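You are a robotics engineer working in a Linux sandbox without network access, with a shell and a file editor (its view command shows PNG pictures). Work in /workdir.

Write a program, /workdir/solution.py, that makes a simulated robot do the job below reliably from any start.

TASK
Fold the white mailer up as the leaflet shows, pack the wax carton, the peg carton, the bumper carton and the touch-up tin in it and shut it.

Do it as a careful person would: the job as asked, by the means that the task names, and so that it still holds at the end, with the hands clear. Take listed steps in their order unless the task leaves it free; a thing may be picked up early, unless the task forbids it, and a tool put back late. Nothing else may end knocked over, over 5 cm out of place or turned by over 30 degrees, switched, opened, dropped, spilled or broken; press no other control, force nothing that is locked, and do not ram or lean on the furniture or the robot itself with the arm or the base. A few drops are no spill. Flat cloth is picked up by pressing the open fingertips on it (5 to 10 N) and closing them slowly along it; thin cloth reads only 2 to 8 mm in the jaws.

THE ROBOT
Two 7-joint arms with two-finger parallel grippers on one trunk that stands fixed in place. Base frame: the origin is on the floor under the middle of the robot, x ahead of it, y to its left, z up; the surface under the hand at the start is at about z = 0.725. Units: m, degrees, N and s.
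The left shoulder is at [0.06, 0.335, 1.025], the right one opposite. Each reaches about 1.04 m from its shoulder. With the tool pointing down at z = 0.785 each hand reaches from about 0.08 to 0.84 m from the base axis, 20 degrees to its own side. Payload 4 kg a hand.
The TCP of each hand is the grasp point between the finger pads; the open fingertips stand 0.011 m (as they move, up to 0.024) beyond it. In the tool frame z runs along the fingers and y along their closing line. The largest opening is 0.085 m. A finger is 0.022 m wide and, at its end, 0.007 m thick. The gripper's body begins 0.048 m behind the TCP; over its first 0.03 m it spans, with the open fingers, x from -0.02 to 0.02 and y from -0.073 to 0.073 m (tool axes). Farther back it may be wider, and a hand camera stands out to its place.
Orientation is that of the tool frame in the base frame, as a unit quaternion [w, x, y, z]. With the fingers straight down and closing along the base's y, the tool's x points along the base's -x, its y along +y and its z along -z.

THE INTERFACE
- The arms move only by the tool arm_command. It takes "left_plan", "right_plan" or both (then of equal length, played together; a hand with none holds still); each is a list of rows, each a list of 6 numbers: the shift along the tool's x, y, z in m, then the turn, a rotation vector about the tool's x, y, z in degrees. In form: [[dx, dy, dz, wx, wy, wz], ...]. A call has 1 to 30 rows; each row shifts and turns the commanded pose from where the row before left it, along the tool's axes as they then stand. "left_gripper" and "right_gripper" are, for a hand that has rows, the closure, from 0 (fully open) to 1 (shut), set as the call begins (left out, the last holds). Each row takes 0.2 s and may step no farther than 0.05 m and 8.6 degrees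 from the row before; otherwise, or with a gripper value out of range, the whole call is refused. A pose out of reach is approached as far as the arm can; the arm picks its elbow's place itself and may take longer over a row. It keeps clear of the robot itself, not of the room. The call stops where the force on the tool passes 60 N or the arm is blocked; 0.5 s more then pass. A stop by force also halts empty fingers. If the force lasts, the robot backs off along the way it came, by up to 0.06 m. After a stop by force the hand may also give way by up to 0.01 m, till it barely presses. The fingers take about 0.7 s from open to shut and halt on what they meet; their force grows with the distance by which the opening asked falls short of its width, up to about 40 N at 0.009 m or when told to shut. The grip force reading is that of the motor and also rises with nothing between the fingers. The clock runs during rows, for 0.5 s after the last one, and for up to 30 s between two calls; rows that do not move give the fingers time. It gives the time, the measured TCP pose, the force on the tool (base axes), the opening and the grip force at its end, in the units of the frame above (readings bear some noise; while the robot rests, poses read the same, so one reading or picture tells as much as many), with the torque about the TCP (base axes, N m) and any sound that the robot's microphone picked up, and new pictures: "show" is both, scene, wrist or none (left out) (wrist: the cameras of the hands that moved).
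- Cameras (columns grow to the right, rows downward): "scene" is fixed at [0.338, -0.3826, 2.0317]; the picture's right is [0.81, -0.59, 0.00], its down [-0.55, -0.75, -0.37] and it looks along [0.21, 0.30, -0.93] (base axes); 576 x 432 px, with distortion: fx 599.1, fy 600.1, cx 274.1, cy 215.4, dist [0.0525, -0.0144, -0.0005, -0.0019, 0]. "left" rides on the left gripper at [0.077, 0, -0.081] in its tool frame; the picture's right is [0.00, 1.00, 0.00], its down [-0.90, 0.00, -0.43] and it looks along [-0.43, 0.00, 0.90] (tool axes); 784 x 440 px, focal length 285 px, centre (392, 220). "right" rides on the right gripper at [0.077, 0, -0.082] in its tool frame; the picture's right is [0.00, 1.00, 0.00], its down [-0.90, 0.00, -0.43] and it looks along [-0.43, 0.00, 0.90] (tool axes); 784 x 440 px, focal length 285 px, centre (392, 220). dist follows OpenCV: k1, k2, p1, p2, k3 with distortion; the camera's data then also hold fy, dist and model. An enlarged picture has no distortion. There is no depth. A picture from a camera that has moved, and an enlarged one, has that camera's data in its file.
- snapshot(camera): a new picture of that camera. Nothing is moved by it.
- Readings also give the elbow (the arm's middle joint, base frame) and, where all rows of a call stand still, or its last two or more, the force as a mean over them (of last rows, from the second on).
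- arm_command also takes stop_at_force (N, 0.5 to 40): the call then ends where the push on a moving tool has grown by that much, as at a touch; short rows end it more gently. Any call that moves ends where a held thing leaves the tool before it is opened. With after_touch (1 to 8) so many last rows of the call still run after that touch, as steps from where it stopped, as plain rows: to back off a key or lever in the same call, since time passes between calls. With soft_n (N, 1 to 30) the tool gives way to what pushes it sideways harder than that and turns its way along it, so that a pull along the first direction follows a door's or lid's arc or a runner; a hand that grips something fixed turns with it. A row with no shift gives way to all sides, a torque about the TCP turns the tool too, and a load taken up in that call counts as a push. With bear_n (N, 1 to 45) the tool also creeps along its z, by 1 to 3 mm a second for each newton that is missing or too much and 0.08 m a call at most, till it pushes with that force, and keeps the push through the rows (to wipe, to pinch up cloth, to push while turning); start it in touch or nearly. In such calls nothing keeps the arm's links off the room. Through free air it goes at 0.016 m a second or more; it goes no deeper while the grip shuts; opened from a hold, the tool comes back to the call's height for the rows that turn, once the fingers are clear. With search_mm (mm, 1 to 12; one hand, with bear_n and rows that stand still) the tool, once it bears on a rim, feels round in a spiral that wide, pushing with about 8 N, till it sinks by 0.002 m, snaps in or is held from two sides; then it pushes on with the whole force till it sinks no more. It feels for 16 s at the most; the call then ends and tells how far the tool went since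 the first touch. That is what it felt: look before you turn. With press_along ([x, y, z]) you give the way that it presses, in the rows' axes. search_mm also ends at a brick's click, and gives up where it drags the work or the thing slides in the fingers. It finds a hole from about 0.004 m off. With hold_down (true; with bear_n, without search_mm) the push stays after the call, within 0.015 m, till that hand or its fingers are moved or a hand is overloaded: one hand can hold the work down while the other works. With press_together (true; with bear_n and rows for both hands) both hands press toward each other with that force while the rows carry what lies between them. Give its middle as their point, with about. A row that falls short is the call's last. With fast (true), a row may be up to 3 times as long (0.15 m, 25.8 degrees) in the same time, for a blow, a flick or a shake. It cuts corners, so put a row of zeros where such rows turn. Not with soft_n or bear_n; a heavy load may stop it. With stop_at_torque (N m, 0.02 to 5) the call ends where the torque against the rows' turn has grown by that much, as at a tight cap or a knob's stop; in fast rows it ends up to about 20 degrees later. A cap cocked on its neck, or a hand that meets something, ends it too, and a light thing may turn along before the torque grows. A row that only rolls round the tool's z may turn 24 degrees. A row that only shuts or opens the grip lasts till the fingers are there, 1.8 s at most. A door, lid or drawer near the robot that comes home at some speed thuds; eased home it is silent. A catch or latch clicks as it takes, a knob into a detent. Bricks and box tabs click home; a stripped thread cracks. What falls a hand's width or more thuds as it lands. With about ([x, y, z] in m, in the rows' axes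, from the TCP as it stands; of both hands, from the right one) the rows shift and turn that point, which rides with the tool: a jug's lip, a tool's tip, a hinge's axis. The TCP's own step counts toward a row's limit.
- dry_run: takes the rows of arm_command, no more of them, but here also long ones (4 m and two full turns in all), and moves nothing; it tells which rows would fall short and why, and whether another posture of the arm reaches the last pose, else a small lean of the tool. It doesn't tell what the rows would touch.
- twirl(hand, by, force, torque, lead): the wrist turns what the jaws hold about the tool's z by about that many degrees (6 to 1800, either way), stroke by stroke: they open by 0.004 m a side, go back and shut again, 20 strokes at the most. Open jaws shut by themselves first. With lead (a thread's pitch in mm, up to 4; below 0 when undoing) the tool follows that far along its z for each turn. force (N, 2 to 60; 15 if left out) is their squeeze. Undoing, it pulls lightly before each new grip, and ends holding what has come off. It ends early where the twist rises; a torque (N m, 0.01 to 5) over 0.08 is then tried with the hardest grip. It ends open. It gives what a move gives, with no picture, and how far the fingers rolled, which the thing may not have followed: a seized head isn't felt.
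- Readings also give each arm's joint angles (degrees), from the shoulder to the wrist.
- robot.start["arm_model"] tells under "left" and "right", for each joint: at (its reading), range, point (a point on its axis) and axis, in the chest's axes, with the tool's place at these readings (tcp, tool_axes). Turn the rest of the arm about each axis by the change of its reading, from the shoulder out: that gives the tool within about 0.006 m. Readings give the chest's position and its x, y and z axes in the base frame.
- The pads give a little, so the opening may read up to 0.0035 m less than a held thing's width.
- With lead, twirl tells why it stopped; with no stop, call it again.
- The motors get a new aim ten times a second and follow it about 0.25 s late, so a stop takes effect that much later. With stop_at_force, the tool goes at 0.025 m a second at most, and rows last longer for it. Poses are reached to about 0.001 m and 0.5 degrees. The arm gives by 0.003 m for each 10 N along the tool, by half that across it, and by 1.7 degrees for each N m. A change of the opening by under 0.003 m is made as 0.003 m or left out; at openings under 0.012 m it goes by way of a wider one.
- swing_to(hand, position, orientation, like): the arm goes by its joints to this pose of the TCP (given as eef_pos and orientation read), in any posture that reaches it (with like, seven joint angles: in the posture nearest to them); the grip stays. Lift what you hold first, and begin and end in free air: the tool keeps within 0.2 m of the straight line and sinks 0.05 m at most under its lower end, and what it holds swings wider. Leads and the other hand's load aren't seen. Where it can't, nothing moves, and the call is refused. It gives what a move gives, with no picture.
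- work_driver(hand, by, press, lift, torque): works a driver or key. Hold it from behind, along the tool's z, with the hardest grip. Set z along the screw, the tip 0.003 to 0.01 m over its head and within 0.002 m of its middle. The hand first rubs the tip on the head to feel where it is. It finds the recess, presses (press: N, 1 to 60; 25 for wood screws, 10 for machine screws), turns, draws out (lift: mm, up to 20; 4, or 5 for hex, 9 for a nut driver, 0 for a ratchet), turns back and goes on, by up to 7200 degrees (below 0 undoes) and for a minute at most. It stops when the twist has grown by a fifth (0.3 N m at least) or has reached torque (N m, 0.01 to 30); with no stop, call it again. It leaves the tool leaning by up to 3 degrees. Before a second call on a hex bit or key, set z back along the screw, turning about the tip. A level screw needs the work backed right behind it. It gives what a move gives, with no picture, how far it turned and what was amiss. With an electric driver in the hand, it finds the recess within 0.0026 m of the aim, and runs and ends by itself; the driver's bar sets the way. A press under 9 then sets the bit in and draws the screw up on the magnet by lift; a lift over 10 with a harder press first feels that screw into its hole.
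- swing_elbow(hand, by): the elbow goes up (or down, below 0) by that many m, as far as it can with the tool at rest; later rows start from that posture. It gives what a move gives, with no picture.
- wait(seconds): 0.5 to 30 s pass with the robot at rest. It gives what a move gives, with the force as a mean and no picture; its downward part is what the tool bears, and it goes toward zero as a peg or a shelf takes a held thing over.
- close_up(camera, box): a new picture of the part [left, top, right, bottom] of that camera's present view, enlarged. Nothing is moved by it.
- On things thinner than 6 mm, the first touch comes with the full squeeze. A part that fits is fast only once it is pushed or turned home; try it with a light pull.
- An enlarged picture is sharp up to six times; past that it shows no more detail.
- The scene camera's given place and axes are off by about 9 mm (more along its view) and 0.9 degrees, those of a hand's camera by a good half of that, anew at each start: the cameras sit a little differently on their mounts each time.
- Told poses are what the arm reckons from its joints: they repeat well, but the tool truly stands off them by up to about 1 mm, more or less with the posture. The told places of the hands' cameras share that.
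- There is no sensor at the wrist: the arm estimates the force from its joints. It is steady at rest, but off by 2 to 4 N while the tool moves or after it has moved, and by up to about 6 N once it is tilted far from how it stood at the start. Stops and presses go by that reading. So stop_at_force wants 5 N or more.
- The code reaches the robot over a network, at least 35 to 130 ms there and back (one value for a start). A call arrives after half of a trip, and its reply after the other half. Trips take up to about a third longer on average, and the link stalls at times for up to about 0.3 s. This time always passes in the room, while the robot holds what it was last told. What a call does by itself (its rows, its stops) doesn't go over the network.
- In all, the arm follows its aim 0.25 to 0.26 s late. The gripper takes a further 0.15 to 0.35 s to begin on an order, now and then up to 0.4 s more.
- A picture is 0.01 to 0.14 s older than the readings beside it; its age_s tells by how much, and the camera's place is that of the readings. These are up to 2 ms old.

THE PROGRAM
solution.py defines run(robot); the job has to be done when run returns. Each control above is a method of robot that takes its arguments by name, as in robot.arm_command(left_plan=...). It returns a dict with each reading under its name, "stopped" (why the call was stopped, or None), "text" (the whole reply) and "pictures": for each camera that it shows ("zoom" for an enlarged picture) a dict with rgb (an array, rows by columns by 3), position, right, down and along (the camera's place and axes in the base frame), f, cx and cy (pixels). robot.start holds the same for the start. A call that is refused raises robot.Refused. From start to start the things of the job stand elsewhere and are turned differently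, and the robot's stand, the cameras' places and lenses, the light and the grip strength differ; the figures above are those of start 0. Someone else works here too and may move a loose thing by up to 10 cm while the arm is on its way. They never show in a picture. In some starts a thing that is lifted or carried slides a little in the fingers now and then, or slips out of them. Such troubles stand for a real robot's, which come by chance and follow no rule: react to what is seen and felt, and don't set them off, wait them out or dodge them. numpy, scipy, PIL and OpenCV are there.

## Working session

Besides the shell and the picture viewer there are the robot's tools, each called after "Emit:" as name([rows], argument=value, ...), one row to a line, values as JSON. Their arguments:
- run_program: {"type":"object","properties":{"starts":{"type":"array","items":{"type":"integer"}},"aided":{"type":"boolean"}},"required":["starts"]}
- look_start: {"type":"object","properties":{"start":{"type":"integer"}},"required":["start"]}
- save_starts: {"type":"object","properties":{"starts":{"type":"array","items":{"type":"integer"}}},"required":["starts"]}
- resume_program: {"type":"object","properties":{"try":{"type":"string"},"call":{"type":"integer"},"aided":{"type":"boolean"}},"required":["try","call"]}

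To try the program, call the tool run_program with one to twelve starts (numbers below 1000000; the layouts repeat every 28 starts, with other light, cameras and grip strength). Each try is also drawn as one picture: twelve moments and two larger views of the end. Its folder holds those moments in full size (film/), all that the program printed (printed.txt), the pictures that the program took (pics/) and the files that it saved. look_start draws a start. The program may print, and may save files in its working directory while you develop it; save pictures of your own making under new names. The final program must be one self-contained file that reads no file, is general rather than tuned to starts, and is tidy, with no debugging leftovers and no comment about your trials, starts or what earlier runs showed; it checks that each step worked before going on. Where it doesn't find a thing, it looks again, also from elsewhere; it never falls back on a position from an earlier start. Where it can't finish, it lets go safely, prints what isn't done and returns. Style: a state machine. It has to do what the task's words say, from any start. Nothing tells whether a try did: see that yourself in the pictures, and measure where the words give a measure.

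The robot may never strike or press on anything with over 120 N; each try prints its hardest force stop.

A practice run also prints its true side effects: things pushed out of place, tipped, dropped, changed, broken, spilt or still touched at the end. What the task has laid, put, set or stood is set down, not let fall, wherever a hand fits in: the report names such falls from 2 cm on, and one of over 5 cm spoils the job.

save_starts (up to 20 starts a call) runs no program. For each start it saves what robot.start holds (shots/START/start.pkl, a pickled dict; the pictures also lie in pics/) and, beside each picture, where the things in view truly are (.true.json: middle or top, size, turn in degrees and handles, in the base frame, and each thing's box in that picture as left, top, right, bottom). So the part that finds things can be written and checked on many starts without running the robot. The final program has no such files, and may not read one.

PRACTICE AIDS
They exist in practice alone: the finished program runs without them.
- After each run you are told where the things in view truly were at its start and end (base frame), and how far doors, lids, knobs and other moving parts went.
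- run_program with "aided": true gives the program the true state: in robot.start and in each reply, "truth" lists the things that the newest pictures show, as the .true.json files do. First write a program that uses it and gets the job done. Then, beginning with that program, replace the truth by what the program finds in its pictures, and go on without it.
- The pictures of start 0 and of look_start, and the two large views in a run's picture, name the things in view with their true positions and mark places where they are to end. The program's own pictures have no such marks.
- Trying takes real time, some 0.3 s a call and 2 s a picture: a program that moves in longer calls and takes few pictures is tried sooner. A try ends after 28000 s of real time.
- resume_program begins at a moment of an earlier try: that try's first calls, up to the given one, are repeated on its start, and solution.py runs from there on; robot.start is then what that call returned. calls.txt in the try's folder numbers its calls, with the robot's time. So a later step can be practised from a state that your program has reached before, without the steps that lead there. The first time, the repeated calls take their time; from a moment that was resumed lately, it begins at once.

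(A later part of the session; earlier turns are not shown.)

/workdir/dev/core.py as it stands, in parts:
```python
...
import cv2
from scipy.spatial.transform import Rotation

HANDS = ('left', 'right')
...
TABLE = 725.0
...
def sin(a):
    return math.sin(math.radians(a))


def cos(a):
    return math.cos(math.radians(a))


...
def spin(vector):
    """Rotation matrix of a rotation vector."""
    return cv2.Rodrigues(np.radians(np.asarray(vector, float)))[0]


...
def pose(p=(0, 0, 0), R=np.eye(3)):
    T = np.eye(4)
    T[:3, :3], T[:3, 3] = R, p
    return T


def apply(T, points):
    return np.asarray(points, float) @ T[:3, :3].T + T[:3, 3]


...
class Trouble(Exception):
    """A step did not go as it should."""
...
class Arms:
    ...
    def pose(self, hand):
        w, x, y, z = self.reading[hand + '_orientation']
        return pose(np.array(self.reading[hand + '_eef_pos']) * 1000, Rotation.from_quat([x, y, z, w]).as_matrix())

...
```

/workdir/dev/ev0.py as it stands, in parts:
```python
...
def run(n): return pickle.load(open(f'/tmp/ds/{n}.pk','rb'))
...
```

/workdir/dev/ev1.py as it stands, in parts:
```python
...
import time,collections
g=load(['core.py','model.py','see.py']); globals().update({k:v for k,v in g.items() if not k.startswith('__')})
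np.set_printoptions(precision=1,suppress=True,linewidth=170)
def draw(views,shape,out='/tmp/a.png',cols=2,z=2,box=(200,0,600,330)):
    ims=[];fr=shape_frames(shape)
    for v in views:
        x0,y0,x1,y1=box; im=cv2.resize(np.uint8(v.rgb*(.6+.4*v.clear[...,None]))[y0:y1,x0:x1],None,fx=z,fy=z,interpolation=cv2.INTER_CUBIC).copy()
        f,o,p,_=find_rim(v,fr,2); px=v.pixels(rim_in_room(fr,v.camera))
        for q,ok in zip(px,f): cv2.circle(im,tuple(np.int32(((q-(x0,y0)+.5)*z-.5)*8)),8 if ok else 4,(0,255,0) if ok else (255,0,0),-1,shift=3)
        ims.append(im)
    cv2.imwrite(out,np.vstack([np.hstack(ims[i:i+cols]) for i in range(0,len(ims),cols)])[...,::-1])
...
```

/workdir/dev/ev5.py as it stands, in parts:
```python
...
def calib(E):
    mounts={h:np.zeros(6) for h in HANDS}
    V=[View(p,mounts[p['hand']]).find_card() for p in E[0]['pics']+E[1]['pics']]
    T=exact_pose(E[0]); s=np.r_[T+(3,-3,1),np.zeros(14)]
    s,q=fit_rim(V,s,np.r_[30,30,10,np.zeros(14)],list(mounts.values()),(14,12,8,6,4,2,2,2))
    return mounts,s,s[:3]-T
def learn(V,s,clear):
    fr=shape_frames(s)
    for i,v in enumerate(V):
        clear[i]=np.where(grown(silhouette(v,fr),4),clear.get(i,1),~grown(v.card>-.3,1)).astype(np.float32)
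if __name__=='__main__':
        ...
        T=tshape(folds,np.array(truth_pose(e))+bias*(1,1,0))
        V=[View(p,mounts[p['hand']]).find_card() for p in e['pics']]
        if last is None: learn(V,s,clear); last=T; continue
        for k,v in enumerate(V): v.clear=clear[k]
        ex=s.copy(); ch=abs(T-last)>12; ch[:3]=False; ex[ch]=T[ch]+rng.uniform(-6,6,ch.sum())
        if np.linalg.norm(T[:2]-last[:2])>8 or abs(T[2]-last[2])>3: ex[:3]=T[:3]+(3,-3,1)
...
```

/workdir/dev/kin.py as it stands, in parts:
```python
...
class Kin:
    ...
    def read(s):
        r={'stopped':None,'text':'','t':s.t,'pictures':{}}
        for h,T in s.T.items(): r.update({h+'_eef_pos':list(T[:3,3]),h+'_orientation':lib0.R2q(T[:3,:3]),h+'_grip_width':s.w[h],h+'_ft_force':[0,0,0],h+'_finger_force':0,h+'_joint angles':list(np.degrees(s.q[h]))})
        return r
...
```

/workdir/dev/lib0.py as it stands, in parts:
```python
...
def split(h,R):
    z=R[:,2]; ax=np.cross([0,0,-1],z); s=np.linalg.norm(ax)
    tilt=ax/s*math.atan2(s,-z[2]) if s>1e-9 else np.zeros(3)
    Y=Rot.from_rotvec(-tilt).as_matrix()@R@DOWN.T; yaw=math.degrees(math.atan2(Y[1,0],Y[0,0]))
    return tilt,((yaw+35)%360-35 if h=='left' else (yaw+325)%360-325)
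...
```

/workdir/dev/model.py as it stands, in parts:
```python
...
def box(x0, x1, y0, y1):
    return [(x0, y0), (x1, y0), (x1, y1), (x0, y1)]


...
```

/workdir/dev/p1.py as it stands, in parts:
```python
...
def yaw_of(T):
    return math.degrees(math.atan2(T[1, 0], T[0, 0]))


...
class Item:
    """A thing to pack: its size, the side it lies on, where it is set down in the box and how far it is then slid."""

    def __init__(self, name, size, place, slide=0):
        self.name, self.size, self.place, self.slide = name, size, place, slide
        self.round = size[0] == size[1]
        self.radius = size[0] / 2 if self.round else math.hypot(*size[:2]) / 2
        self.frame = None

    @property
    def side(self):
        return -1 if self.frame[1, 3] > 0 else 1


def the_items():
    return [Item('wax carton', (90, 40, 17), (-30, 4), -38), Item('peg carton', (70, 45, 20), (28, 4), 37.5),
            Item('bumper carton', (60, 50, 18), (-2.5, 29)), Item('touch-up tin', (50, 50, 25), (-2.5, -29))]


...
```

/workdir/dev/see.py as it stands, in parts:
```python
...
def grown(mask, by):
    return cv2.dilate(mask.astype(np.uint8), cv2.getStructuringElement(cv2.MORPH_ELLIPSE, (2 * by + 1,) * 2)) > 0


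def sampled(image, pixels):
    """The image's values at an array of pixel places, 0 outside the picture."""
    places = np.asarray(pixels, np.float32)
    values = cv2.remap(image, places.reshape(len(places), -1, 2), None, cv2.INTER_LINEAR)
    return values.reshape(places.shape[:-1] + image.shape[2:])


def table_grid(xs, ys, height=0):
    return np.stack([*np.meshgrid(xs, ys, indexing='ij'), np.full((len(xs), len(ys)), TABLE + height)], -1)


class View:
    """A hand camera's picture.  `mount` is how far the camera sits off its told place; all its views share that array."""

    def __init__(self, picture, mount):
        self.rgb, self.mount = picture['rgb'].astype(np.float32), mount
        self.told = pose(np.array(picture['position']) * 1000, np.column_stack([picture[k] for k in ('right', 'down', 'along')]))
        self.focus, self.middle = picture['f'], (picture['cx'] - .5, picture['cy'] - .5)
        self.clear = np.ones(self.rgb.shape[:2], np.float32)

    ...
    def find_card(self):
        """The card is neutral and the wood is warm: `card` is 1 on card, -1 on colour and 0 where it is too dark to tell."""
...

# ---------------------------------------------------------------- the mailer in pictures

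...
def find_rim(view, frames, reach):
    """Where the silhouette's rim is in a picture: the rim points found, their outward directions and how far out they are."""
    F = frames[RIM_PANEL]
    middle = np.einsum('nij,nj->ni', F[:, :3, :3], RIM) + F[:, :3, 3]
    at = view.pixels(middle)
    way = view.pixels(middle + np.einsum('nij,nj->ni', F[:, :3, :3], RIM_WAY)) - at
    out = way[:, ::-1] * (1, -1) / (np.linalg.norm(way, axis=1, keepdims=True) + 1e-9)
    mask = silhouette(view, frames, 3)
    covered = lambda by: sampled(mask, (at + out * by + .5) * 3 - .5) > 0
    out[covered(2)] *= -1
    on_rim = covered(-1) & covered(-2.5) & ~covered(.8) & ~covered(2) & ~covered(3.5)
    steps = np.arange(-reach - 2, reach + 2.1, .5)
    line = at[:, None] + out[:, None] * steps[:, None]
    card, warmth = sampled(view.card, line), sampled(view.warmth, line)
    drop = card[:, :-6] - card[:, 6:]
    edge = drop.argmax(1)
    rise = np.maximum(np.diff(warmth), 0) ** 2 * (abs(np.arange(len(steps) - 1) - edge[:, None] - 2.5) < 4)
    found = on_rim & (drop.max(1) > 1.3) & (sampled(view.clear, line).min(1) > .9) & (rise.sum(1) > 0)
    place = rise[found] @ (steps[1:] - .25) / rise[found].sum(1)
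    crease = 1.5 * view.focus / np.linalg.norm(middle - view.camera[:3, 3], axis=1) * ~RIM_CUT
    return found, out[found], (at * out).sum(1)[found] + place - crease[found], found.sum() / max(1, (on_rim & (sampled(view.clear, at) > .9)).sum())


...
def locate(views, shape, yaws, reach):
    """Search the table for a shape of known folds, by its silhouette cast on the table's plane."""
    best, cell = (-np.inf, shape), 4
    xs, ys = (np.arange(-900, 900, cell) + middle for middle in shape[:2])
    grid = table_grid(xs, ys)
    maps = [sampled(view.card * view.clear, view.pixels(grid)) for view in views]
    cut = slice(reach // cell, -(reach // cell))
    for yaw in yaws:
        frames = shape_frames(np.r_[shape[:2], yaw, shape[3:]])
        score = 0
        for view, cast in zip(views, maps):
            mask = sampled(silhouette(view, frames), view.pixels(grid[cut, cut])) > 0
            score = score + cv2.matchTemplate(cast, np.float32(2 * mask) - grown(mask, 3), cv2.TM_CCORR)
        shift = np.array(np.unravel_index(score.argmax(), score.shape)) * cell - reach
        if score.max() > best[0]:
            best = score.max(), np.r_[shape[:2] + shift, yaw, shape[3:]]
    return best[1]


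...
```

View /tmp/a.png

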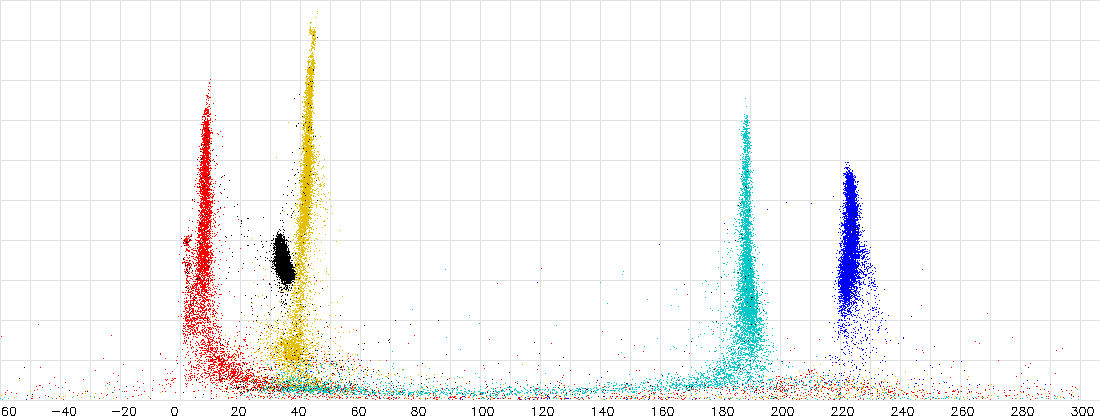

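View /tmp/b.png

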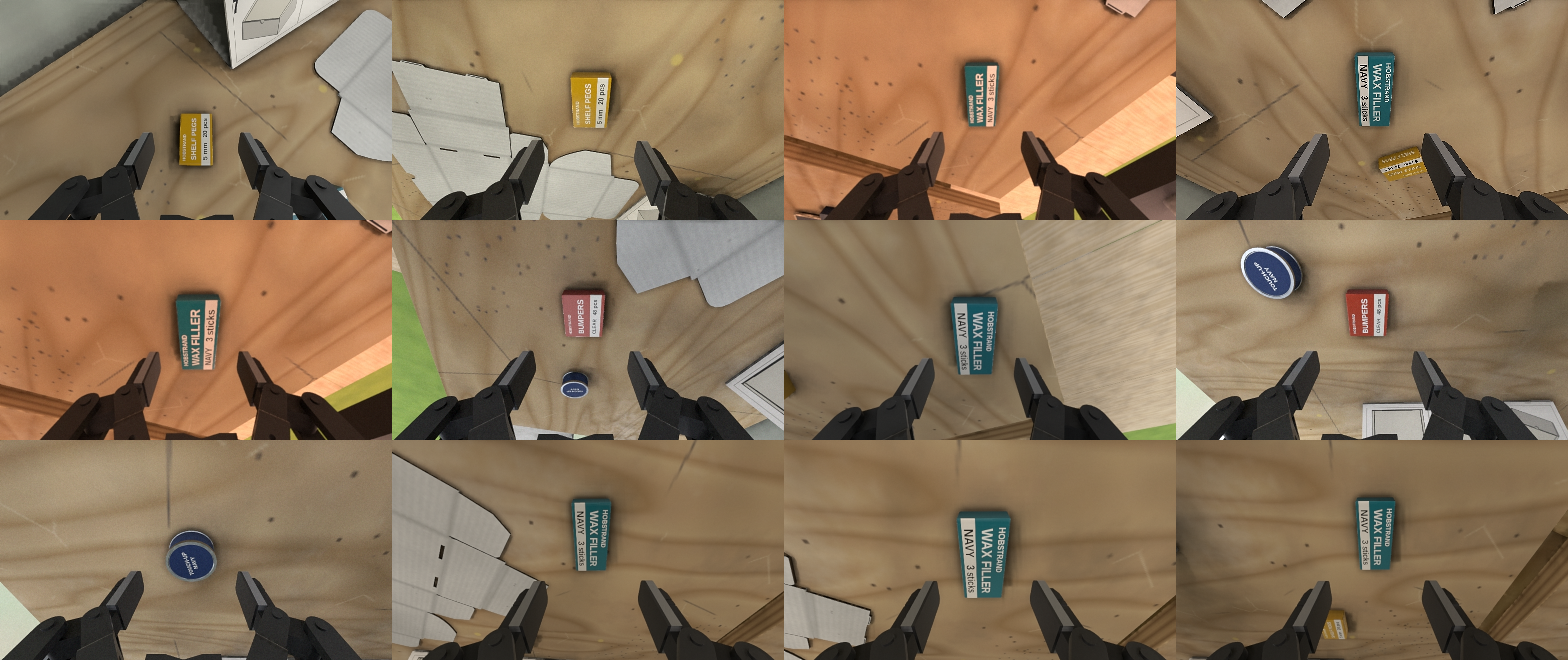

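```bash
cd /workdir/dev; mkdir -p old/c5; cp *.py old/c5/; python3 - <<'E'
s=open('see.py').read()
a=s.index('class View:'); b=s.index('# ---------------------------------------------------------------- the mailer in pictures')
s=s[:a]+'''class Lens:
    """What is learnt about a hand's camera: how far it sits off its told place, and the colour that it gives the white card."""

    def __init__(self):
        self.mount, self.white = np.zeros(6), np.full(3, 180, np.float32)

    def balance(self, picture):
        """The card is what is less warm than the wood."""
        self.white[:] = 180
        view = View(picture, self)
        colours = sampled(view.rgb, view.pixels(table_grid(range(440, 860, 8), range(-330, 330, 8))))
        colours = colours[colours.min(-1) > .2]
        tint = (colours[:, 0] - colours[:, 2]) / (colours[:, 0] + colours[:, 2])
        pale = colours[tint < np.percentile(tint, 85) - .11]
        if len(pale) < 100:
            raise Trouble('the mailer is not in sight')
        self.white *= np.median(pale, 0)


class View:
    """A hand camera's picture.  `card` is 1 on card, -1 on colour and 0 where it is too dark to tell or the background is pale."""

    def __init__(self, picture, lens, clear=1):
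        self.rgb, self.lens = picture['rgb'] / lens.white, lens
        self.told = pose(np.array(picture['position']) * 1000, np.column_stack([picture[k] for k in ('right', 'down', 'along')]))
        self.focus, self.middle = picture['f'], (picture['cx'] - .5, picture['cy'] - .5)
        red, _, blue = cv2.split(self.rgb)
        self.warmth = red - blue
        tint = cv2.GaussianBlur(self.warmth / (red + blue + .05), (0, 0), .6)
        self.pale = np.clip((.09 - abs(tint)) / .04, -1, 1) * np.clip((red + blue) * 2.5 - 1, 0, 1)
        self.clear = np.ones_like(red) * clear
        self.card = self.pale * self.clear

    @property
    def camera(self):
        return self.told @ pose(self.lens.mount[:3], spin(self.lens.mount[3:]))

    def pixels(self, points):
        camera = self.camera
        seen = (points - camera[:3, 3]) @ camera[:3, :3]
        return seen[..., :2] / np.maximum(seen[..., 2:], 1) * self.focus + self.middle

    def likeness(self, hues, saturation):
        """1 on an item's colour, -1 on wood and 0 on anything else."""
        hue, colour, light = cv2.split(cv2.cvtColor(cv2.GaussianBlur(self.rgb, (0, 0), .7), cv2.COLOR_RGB2HSV))
        own = ((hue - hues[0]) % 360 < hues[1] - hues[0]) & (colour > saturation) & (light > .1)
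        wood = (abs(hue - 33) < 8) & (abs(colour - .34) < .1)
        return np.float32(own) - (wood & ~own)


'''+s[b:]
s=s.replace("view.card * view.clear","view.card").replace("card, warmth = sampled(view.card, line)","card, warmth = sampled(view.pale, line)")
s=s.replace("DBG={}\n",'''

# ---------------------------------------------------------------- the four things in pictures

def item_cover(view, likeness, corners):
    """The sum of `likeness` over an item's silhouette, and the silhouette's area in the picture."""
    outline = cv2.convexHull(np.float32(np.clip(view.pixels(corners), -2000, 3000)))[:, 0]
    low = np.clip(np.int32(outline.min(0)) - 1, 0, None)
    part = likeness[low[1]:max(int(outline[:, 1].max()) + 3, 0), low[0]:max(int(outline[:, 0].max()) + 3, 0)]
    if not part.size:
        return 0, 0
    mask = cv2.fillConvexPoly(np.zeros(part.shape, np.uint8), np.int32((outline - low) * 16), 255, cv2.LINE_AA, 4) / 255
    return (part * mask).sum(), mask.sum()


def fit_item(views, item):
    """An item's frame on the table, or None if no view shows it whole."""
    maps = [view.likeness(*item.colour) for view in views]
    grid = table_grid(range(380, 900, 4), range(-640, 640, 4), item.size[2])
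    votes = sum(sampled(np.maximum(likeness, 0), view.pixels(grid)) for view, likeness in zip(views, maps))
    votes = cv2.GaussianBlur(votes, (0, 0), 4)
    start = grid[np.unravel_index(votes.argmax(), votes.shape)][:2]
    frame = lambda x, y, yaw=0: pose((x, y, TABLE), spin((0, 0, yaw)))
    covers = lambda place: [item_cover(view, likeness, apply(frame(*place), item.corners)) for view, likeness in zip(views, maps)]
    cost = lambda place: -sum(total for total, _ in covers(place))
    starts = [start] if item.round else [np.r_[start, yaw] for yaw in range(0, 180, 45)]
    place = min((minimize(cost, start, method='Nelder-Mead',
                          options={'initial_simplex': start + np.eye(len(start) + 1, len(start)) * 12, 'xatol': .1, 'fatol': 1})
                 for start in starts), key=lambda result: result.fun).x
    DBG['item'] = covers(place)
    return frame(*place) if any(total > .3 * area > 60 for total, area in covers(place)) else None
DBG={}
''')
open('see.py','w').write(s)
s=open('core.py').read()
s=s.replace("from scipy.spatial","from scipy.optimize import minimize\nfrom scipy.spatial")
open('core.py','w').write(s)
s=open('p1.py').read()
s=s.replace('''    """A thing to pack: its size, the side it lies on, where it is set down in the box and how far it is then slid."""

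    def __init__(self, name, size, place, slide=0):
        self.name, self.size, self.place, self.slide = name, size, place, slide
        self.round = size[0] == size[1]
        self.radius = size[0] / 2 if self.round else math.hypot(*size[:2]) / 2
''','''    """A thing to pack: its size, its hues and least saturation, where it is set down in the box and how far it is then slid."""

    def __init__(self, name, size, colour, place, slide=0):
        self.name, self.size, self.colour, self.place, self.slide = name, size, colour, place, slide
        self.round = size[0] == size[1]
        self.radius = size[0] / 2 if self.round else math.hypot(*size[:2]) / 2
        x, y = size[0] / 2, size[1] / 2
        self.outline = np.array([(x * cos(a), y * sin(a)) for a in range(0, 360, 15)] if self.round else box(-x, x, -y, y))
        self.corners = np.array([(*point, z) for point in self.outline for z in (0, size[2])])
''')
s=s.replace('''    return [Item('wax carton', (90, 40, 17), (-30, 4), -38), Item('peg carton', (70, 45, 20), (28, 4), 37.5),
            Item('bumper carton', (60, 50, 18), (-2.5, 29)), Item('touch-up tin', (50, 50, 25), (-2.5, -29))]''','''    return [Item('wax carton', (90, 40, 17), ((170, 203), .15), (-30, 4), -38),
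            Item('peg carton', (70, 45, 20), ((37, 56), .44), (28, 4), 37.5),
            Item('bumper carton', (60, 50, 18), ((-10, 18), .2), (-2.5, 29)),
            Item('touch-up tin', (50, 50, 25), ((210, 245), .2), (-2.5, -31))]''')
open('p1.py','w').write(s)
s=open('ev1.py').read().replace("['core.py','model.py','see.py']","['core.py','model.py','f1.py','f2.py','p1.py','see.py']").replace("np.uint8(v.rgb*(.6+.4*v.clear[...,None]))","np.uint8(np.clip(190*v.rgb*(.6+.4*v.clear[...,None]),0,255))")
open('ev1.py','w').write(s)
s=open('ev5.py').read()
s=s.replace("""    mounts={h:np.zeros(6) for h in HANDS}
    V=[View(p,mounts[p['hand']]).find_card() for""","""    mounts={h:Lens() for h in HANDS}
    for p in E[0]['pics'][:2]: mounts[p['hand']].balance(p)
    V=[View(p,mounts[p['hand']]) for""").replace("list(mounts.values())","[m.mount for m in mounts.values()]").replace("[View(p,mounts[p['hand']]).find_card() for p in e['pics']]","[View(p,mounts[p['hand']],clear.get(k,1)) for k,p in enumerate(e['pics'])]").replace("        for k,v in enumerate(V): v.clear=clear[k]\n","").replace("grown(v.card>-.3,1)","grown(v.pale>-.3,1)")
open('ev5.py','w').write(s)
E
cat > ev7.py <<'E'
from ev5 import *
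items=the_items()
for n in sys.argv[1:]:
    E=run(n); mounts,s,bias=calib(E); print(n,bias,*[m.white.round() for m in mounts.values()]); truth={}
    for i,e in enumerate(E):
        truth.update(e['truth'])
        pics=e['pics']+(E[1]['pics'] if i==0 else [])
        if i==1 or (e['tag']=='look' and not E[i-1]['tag'].startswith('find')) or not pics: continue
        V=[View(p,mounts[p['hand']]) for p in pics]; o=[]; t0=time.time()
        for it in items:
            if e['tag'].startswith('find') and it.name not in e['tag']: continue
            F=fit_item(V,it); t=truth[it.name]; sc=max(a/max(b,200) for a,b in DBG['item'])
            if F is None: o.append(f'{it.name[:3]} NONE {sc:.2f}'); continue
            d=F[:2,3]-np.array(t['centre'][:2])*1000-bias[:2]; w=0 if it.round else (yaw_of(F)-t['yaw']+90)%180-90
            o.append(f"{it.name[:3]} {d[0]:.0f},{d[1]:.0f},{w:.0f} {sc:.2f}")
        print(f"[{i}{e['tag'][0]}",*o,end='] ')
    print('%.1fs'%(time.time()-t0))
E
python3 ev7.py 047_start34 045_start31 047_start55 041_start3 044_start40 041_start8 > /tmp/o1 2>&1 & python3 ev7.py 047_start36 045_start33 045_start47 047_start48 041_start12 >/tmp/o2 2>&1; wait; cat /tmp/o1 /tmp/o2
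```

```text
047_start34 [-1.6  0.8 -0.1] [150. 144. 134.] [196. 187. 173.]
[0s wax 1,0,-0 0.61 peg 0,0,1 0.66 bum -1,-1,-0 0.71 tou -0,-2,0 0.64] [2f wax 2,-1,-0 0.60] [3f wax 2,-1,-1 0.60] [4l wax 1,1,-0 0.60 peg 1,-0,-1 0.62 bum -1,-1,-0 0.72 tou 1,-3,0 0.54] [5f wax 2,-1,-0 0.60] [6f wax 2,-1,-0 0.61] [7f peg 1,-0,-0 0.56] [8f peg 2,-1,-0 0.60] [9l wax 2,0,0 0.60 peg 1,-1,-1 0.62 bum -1,-1,-1 0.71 tou 1,-3,0 0.53] [22f wax 2,-1,-0 0.60] [23f wax 2,-1,-0 0.61] [24l wax 2,1,1 0.68 peg 2,-0,-1 0.54 bum -0,-1,-0 0.71 tou 1,-3,0 0.54] [25f peg 2,0,0 0.54] [26f peg 2,-0,-0 0.59] [27l wax 3,1,1 0.68 peg -0,-15,3 0.38 bum -1,-1,-1 0.73 tou 1,-3,0 0.54] [28f bum -0,-2,-0 0.71] [29f bum -1,-2,-0 0.72] [30l wax 2,-0,-2 0.63 peg -2,-14,-4 0.38 bum 1,0,1 0.74 tou 1,-3,0 0.54] [31f tou 0,-1,0 0.60] [32f tou 1,-1,0 0.58] [33l wax 2,-1,0 0.62 peg -1,-3,-30 0.44 bum 1,-1,-1 0.76 tou 5,0,0 0.54] 0.4s
045_start31 [-1.7  2.   0. ] [223. 174. 149.] [170. 173. 171.]
[0s wax 1,1,-0 0.64 peg 1,-0,-3 0.61 bum 1,-0,0 0.68 tou -0,-1,0 0.59] [2f wax -0,0,-0 0.60] [3f wax -0,-0,-0 0.59] [4f peg 3,0,-0 0.50] [5f peg 3,1,1 0.52] [6l wax 2,1,-0 0.53 peg 2,-2,2 0.55 bum 0,1,-0 0.68 tou 0,0,0 0.61] 0.5s
047_start55 [-0.2 -1.2  0. ] [173. 171. 160.] [228. 227. 214.]
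[0s wax -0,1,-0 0.70 peg -0,1,1 0.76 bum 1,0,0 0.81 tou 1,-1,0 0.60] [2f tou -1,-1,0 0.59] [3f tou 0,-0,0 0.57] [4f bum 1,0,0 0.76] [5f bum -0,1,0 0.74] [6l wax -1,2,0 0.75 peg -1,1,-0 0.72 bum 2,-0,0 0.70 tou 2,-1,0 0.54] 0.5s
041_start3 [-1.5 -0.3 -0. ] [199. 196. 183.] [205. 195. 176.]
[0s wax 1,1,-0 0.68 peg 1,0,-1 0.73 bum 1,-1,-0 0.70 tou -0,-1,0 0.67] [2f wax 0,0,-0 0.63] [3f peg 2,2,-0 0.54] [4l wax 2,1,-0 0.61 peg -0,-0,2 0.68 bum 0,-1,-1 0.67 tou 0,-1,0 0.67] [5f peg 1,0,0 0.56] [6l wax 2,1,-1 0.68 peg 2,-1,-2 0.65 bum 1,-1,-0 0.67 tou 0,-1,0 0.68] 2.8s
044_start40 [-0.2  0.5 -0.1] [171. 164. 156.] [183. 178. 174.]
[0s wax 1,1,-0 0.74 peg 1,-1,-1 0.75 bum -0,-0,-1 0.72 tou -0,-2,0 0.54] [4f peg -0,-0,-0 0.66] [5f wax 0,-0,-0 0.67] [6l wax 0,3,-0 0.47 peg 2,1,-1 0.49 bum -1,0,0 0.72 tou NONE 0.00] 0.2s
041_start8 [-0.   0.8  0. ] [185. 178. 170.] [165. 160. 152.]
[0s wax 0,-0,-0 0.63 peg 0,0,0 0.86 bum -0,-1,0 0.72 tou 0,-2,0 0.66] [2f wax 1,0,-0 0.59] [3l wax 0,0,0 0.61 peg 1,0,-0 0.89 bum 0,-1,0 0.74 tou 1,-2,0 0.65] 3.3s
047_start36 [ 0.6  0.7 -0.1] [146. 144. 136.] [222. 213. 204.]
[0s wax 1,-0,-0 0.65 peg 1,0,-0 0.75 bum -1,-1,0 0.72 tou -1,-1,0 0.64] [2f wax 1,-2,-0 0.63] [3f wax 1,-2,-0 0.62] [4l wax 1,1,-1 0.65 peg 2,1,-0 0.77 bum -1,-1,0 0.72 tou -0,-2,0 0.64] [21f wax 1,-1,-0 0.62] [22f wax 1,-1,-1 0.62] [23l wax 1,4,-0 0.72 peg 2,1,-1 0.80 bum -0,-1,0 0.69 tou 0,-2,0 0.64] [24f peg 1,-1,0 0.57] [25f peg 1,-1,-0 0.59] [26l wax 1,4,1 0.74 peg -2,-15,-3 0.37 bum -1,-1,1 0.72 tou -0,-2,0 0.64] [27f bum -0,-1,-0 0.69] [28f bum -0,-0,0 0.71] [29l wax 2,4,1 0.72 peg -2,-15,-3 0.42 bum 1,1,0 0.73 tou -0,-2,0 0.63] [30f tou 1,1,0 0.63] [31f tou 2,1,0 0.62] [32l wax 1,-2,-1 0.64 peg -1,-2,-32 0.42 bum 2,1,1 0.72 tou 5,1,0 0.58] 0.4s
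045_start33 [ 1.3  0.8 -0.1] [158. 159. 157.] [166. 168. 169.]
[0s wax 1,0,-0 0.67 peg 0,-0,-2 0.69 bum 0,-0,0 0.71 tou 0,-1,0 0.58] [2f bum 0,-0,-0 0.67] [3f bum 0,-1,-0 0.67] [4l wax 2,1,-0 0.68 peg 2,-1,-3 0.51 bum 0,-0,-0 0.69 tou 2,-2,0 0.58] [17f wax 1,1,-0 0.60] [18f wax 1,1,-0 0.61] [19l wax 2,4,1 0.71 peg 1,-2,-2 0.51 bum 1,-1,0 0.67 tou 2,-2,0 0.59] [20f peg 1,-2,0 0.53] [21f peg 1,-2,0 0.57] [22l wax 2,3,0 0.69 peg -0,-17,-1 0.37 bum 1,-1,-0 0.67 tou 2,-2,0 0.59] [23f bum -0,0,0 0.70] [24f bum -1,1,0 0.70] [25l wax 2,3,1 0.68 peg -0,-17,-1 0.38 bum 0,0,3 0.70 tou 2,-2,0 0.60] [26f tou 0,1,0 0.60] [27f tou 0,1,0 0.59] [28l wax 2,4,-0 0.64 peg 2,6,0 0.44 bum 1,0,3 0.69 tou 5,2,0 0.57] 0.4s
045_start47 [ 0.4  0.2 -0.1] [163. 170. 166.] [156. 161. 156.]
[0s wax 0,-1,-0 0.64 peg 2,-0,0 0.67 bum -1,-1,-0 0.71 tou 0,-1,0 0.60] [2f tou 0,1,0 0.61] [3f tou 0,1,0 0.59] [4l wax 1,-0,0 0.60 peg 2,2,0 0.70 bum 1,-1,0 0.72 tou 1,-2,0 0.61] 0.4s
047_start48 [-1.   0.6 -0.1] [162. 157. 148.] [144. 140. 133.]
[0s wax 1,2,0 0.61 peg 2,1,0 0.59 bum 1,-1,-0 0.66 tou -1,-3,0 0.64] [2f wax 1,-0,-0 0.61] [3f wax 1,-0,-0 0.60] [4f peg 1,-0,0 0.54] [5f peg 1,-0,-0 0.57] [6l wax 2,1,0 0.66 peg 1,0,1 0.52 bum 0,0,-1 0.64 tou -1,-3,0 0.67] 0.4s
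041_start12 [-0.  -0.2 -0.1] [185. 184. 179.] [182. 182. 180.]
[0s wax -0,1,-0 0.68 peg 0,-1,-1 0.76 bum 0,-1,-0 0.74 tou 1,-3,0 0.65] [2f peg -0,-0,-0 0.53] [3f wax -0,-0,-0 0.62] [4l wax -1,0,1 0.61 peg 1,1,-0 0.69 bum 0,-0,-0 0.75 tou 1,-4,0 0.66] 2.6s
```

```bash
cd /workdir/runs; for r in 047_start34 047_start36 045_start33; do echo == $r; grep -E "click|thud|crack|snap|==|leant|palm|180 " $r/log.txt | sed -n '/roll the left/,$p' | cut -c1-130 | head -42 | grep -v "== pack"; done; grep -h -o -i "heard.*" 047_start3*/trace.txt | sort | uniq -c; cat 047_start34/printed.txt | head
```

```text
== 047_start34
== roll the left side in 1
  486 180 | l:w10.6/5 r:w2.7/31 d[1,-2,-7] F[0,1,13] 
  489 leant | l:w9.9/3 r:w2.7/31 d[1,-2,-7] F[-1,-3,12] 
  491 palm 12 | l:w9.5/4 d[0,0,-3] r:w2.7/30 d[1,-2,-7] F[-1,-2,12] 
  492 palm 4 | l:w9.5/4 d[0,0,-8] F[-3,0,14] r:w2.7/30 d[1,-2,-7] F[-1,-2,12] 
  493 palm -4 | l:w9.5/4 d[0,0,-16] F[-6,-3,29] r:w2.7/30 d[1,-2,-7] F[-1,-1,11] 
  494 palm -12 | l:w9.9/4 d[0,0,-23] F[-10,-6,44] r:w2.7/31 d[1,-2,-7] F[-1,-1,11] 
  500 left | l:w9.5/4 d[-1,0,-21] F[-9,-6,41] r:w42.2 click, click
== roll the right side in 1
  554 180 | l:w9.5/36 d[-1,-2,-10] F[-3,1,17] r:w15.2/23 d[1,-1,-7] F[5,-4,16] 
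  556 leant | l:w9.5/35 d[-1,-2,-9] F[-2,-1,14] r:w10.3/5 
  557 palm 12 | l:w9.5/36 d[-1,-2,-9] F[-2,-1,15] r:w10.3/6 d[-1,-1,-4] F[2,-1,8] 
  558 palm 4 | l:w9.5/36 d[-1,-1,-9] F[-4,0,15] r:w10.3/6 d[0,-2,-8] F[4,-3,16] 
  560 palm -4 | l:w9.5/36 d[-1,-1,-9] F[-2,2,16] r:w10.3/5 d[0,-2,-16] F[6,-6,32] 
  561 palm -12 | l:w9.5/36 d[-1,-1,-8] F[-2,2,15] r:w10.3/6 d[0,-2,-23] F[10,-10,46] 
== fold the left wing 1
== fold the right wing 1
== fold the tuck flap 1
  863 left | l:w44.8 r:w42.6 click, click
== shut the lid 1
== 047_start36
== roll the left side in 1
  533 180 | l:w12.0/4 d[0,0,-5] F[0,1,6] r:w2.8/17 d[1,-2,-7] F[1,1,14] 
  537 leant | l:w9.7 r:w2.8/17 d[1,-2,-7] F[2,-3,13] 
  538 palm 12 | l:w9.7 d[0,0,-3] r:w2.8/17 d[1,-2,-7] F[0,-1,12] 
  539 palm 4 | l:w9.7 d[0,-1,-7] F[-3,0,14] r:w3.2/17 d[1,-2,-7] F[0,-1,12] click, click
  540 palm -4 | l:w9.7 d[0,-1,-14] F[-5,-3,28] r:w3.2/17 d[1,-2,-7] F[0,0,12] 
  541 palm -12 | l:w9.9/4 d[0,-1,-21] F[-8,-6,42] r:w3.2/17 d[1,-2,-7] F[0,0,11] 
== roll the right side in 1
  600 180 | l:w9.7/22 d[-1,-1,-11] F[-3,-1,22] r:w17.6/16 d[2,0,-6] F[-2,0,12] 
  604 leant | l:w9.7/22 d[-1,-1,-11] F[-2,-2,23] r:w9.2/22 click, click
  605 palm 12 | l:w9.7/22 d[-1,-1,-11] F[-2,-1,22] r:w9.2/22 d[-1,0,-5] F[6,0,7] 
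  606 palm 4 | l:w9.7/22 d[-1,-1,-11] F[-2,-1,22] r:w9.7/22 d[-1,0,-13] F[8,-5,20] 
  608 palm -4 | l:w9.7/22 d[-1,-1,-11] F[-2,0,22] r:w9.2/22 d[-1,-1,-16] F[10,-7,28] 
  609 palm -12 | l:w9.7/22 d[-1,-1,-10] F[-2,0,21] r:w9.2/22 d[-1,-1,-23] F[12,-9,42] 
== fold the left wing 1
== fold the right wing 1
== fold the tuck flap 1
== shut the lid 1
== trouble 1
== 045_start33
== roll the left side in 1
  429 180 | l:w68.0/4 d[-4,-1,-2] F[6,1,6] r:w3.3/20 d[4,-4,-9] F[-5,3,13] 
  431 leant | l:w67.5 d[-3,-3,-2] F[3,5,5] r:w3.3/20 d[4,-3,-8] F[-5,3,12] 
  432 palm 12 | l:w71.3/5 d[-2,-3,-7] F[0,3,15] r:w3.3/20 d[4,-3,-8] F[-5,3,11] 
  433 palm 4 | l:w71.9/5 d[-3,-3,-12] F[2,1,26] r:w3.3/20 d[4,-3,-8] F[-5,3,10] 
  434 palm -4 | l:w71.9/5 d[-4,-3,-19] F[0,-1,40] r:w3.3/20 d[4,-2,-7] F[-5,3,9] 
  436 palm -12 | l:w71.9/5 d[-5,-2,-27] F[-2,-3,54] r:w3.3/20 d[4,-2,-7] F[-5,3,8] 
== roll the left side in 2
      3 heard: click, click
      1 heard: click, click stopped in row 6 (right hand): the held thing left the tool; the commanded pose is now the measured one
```

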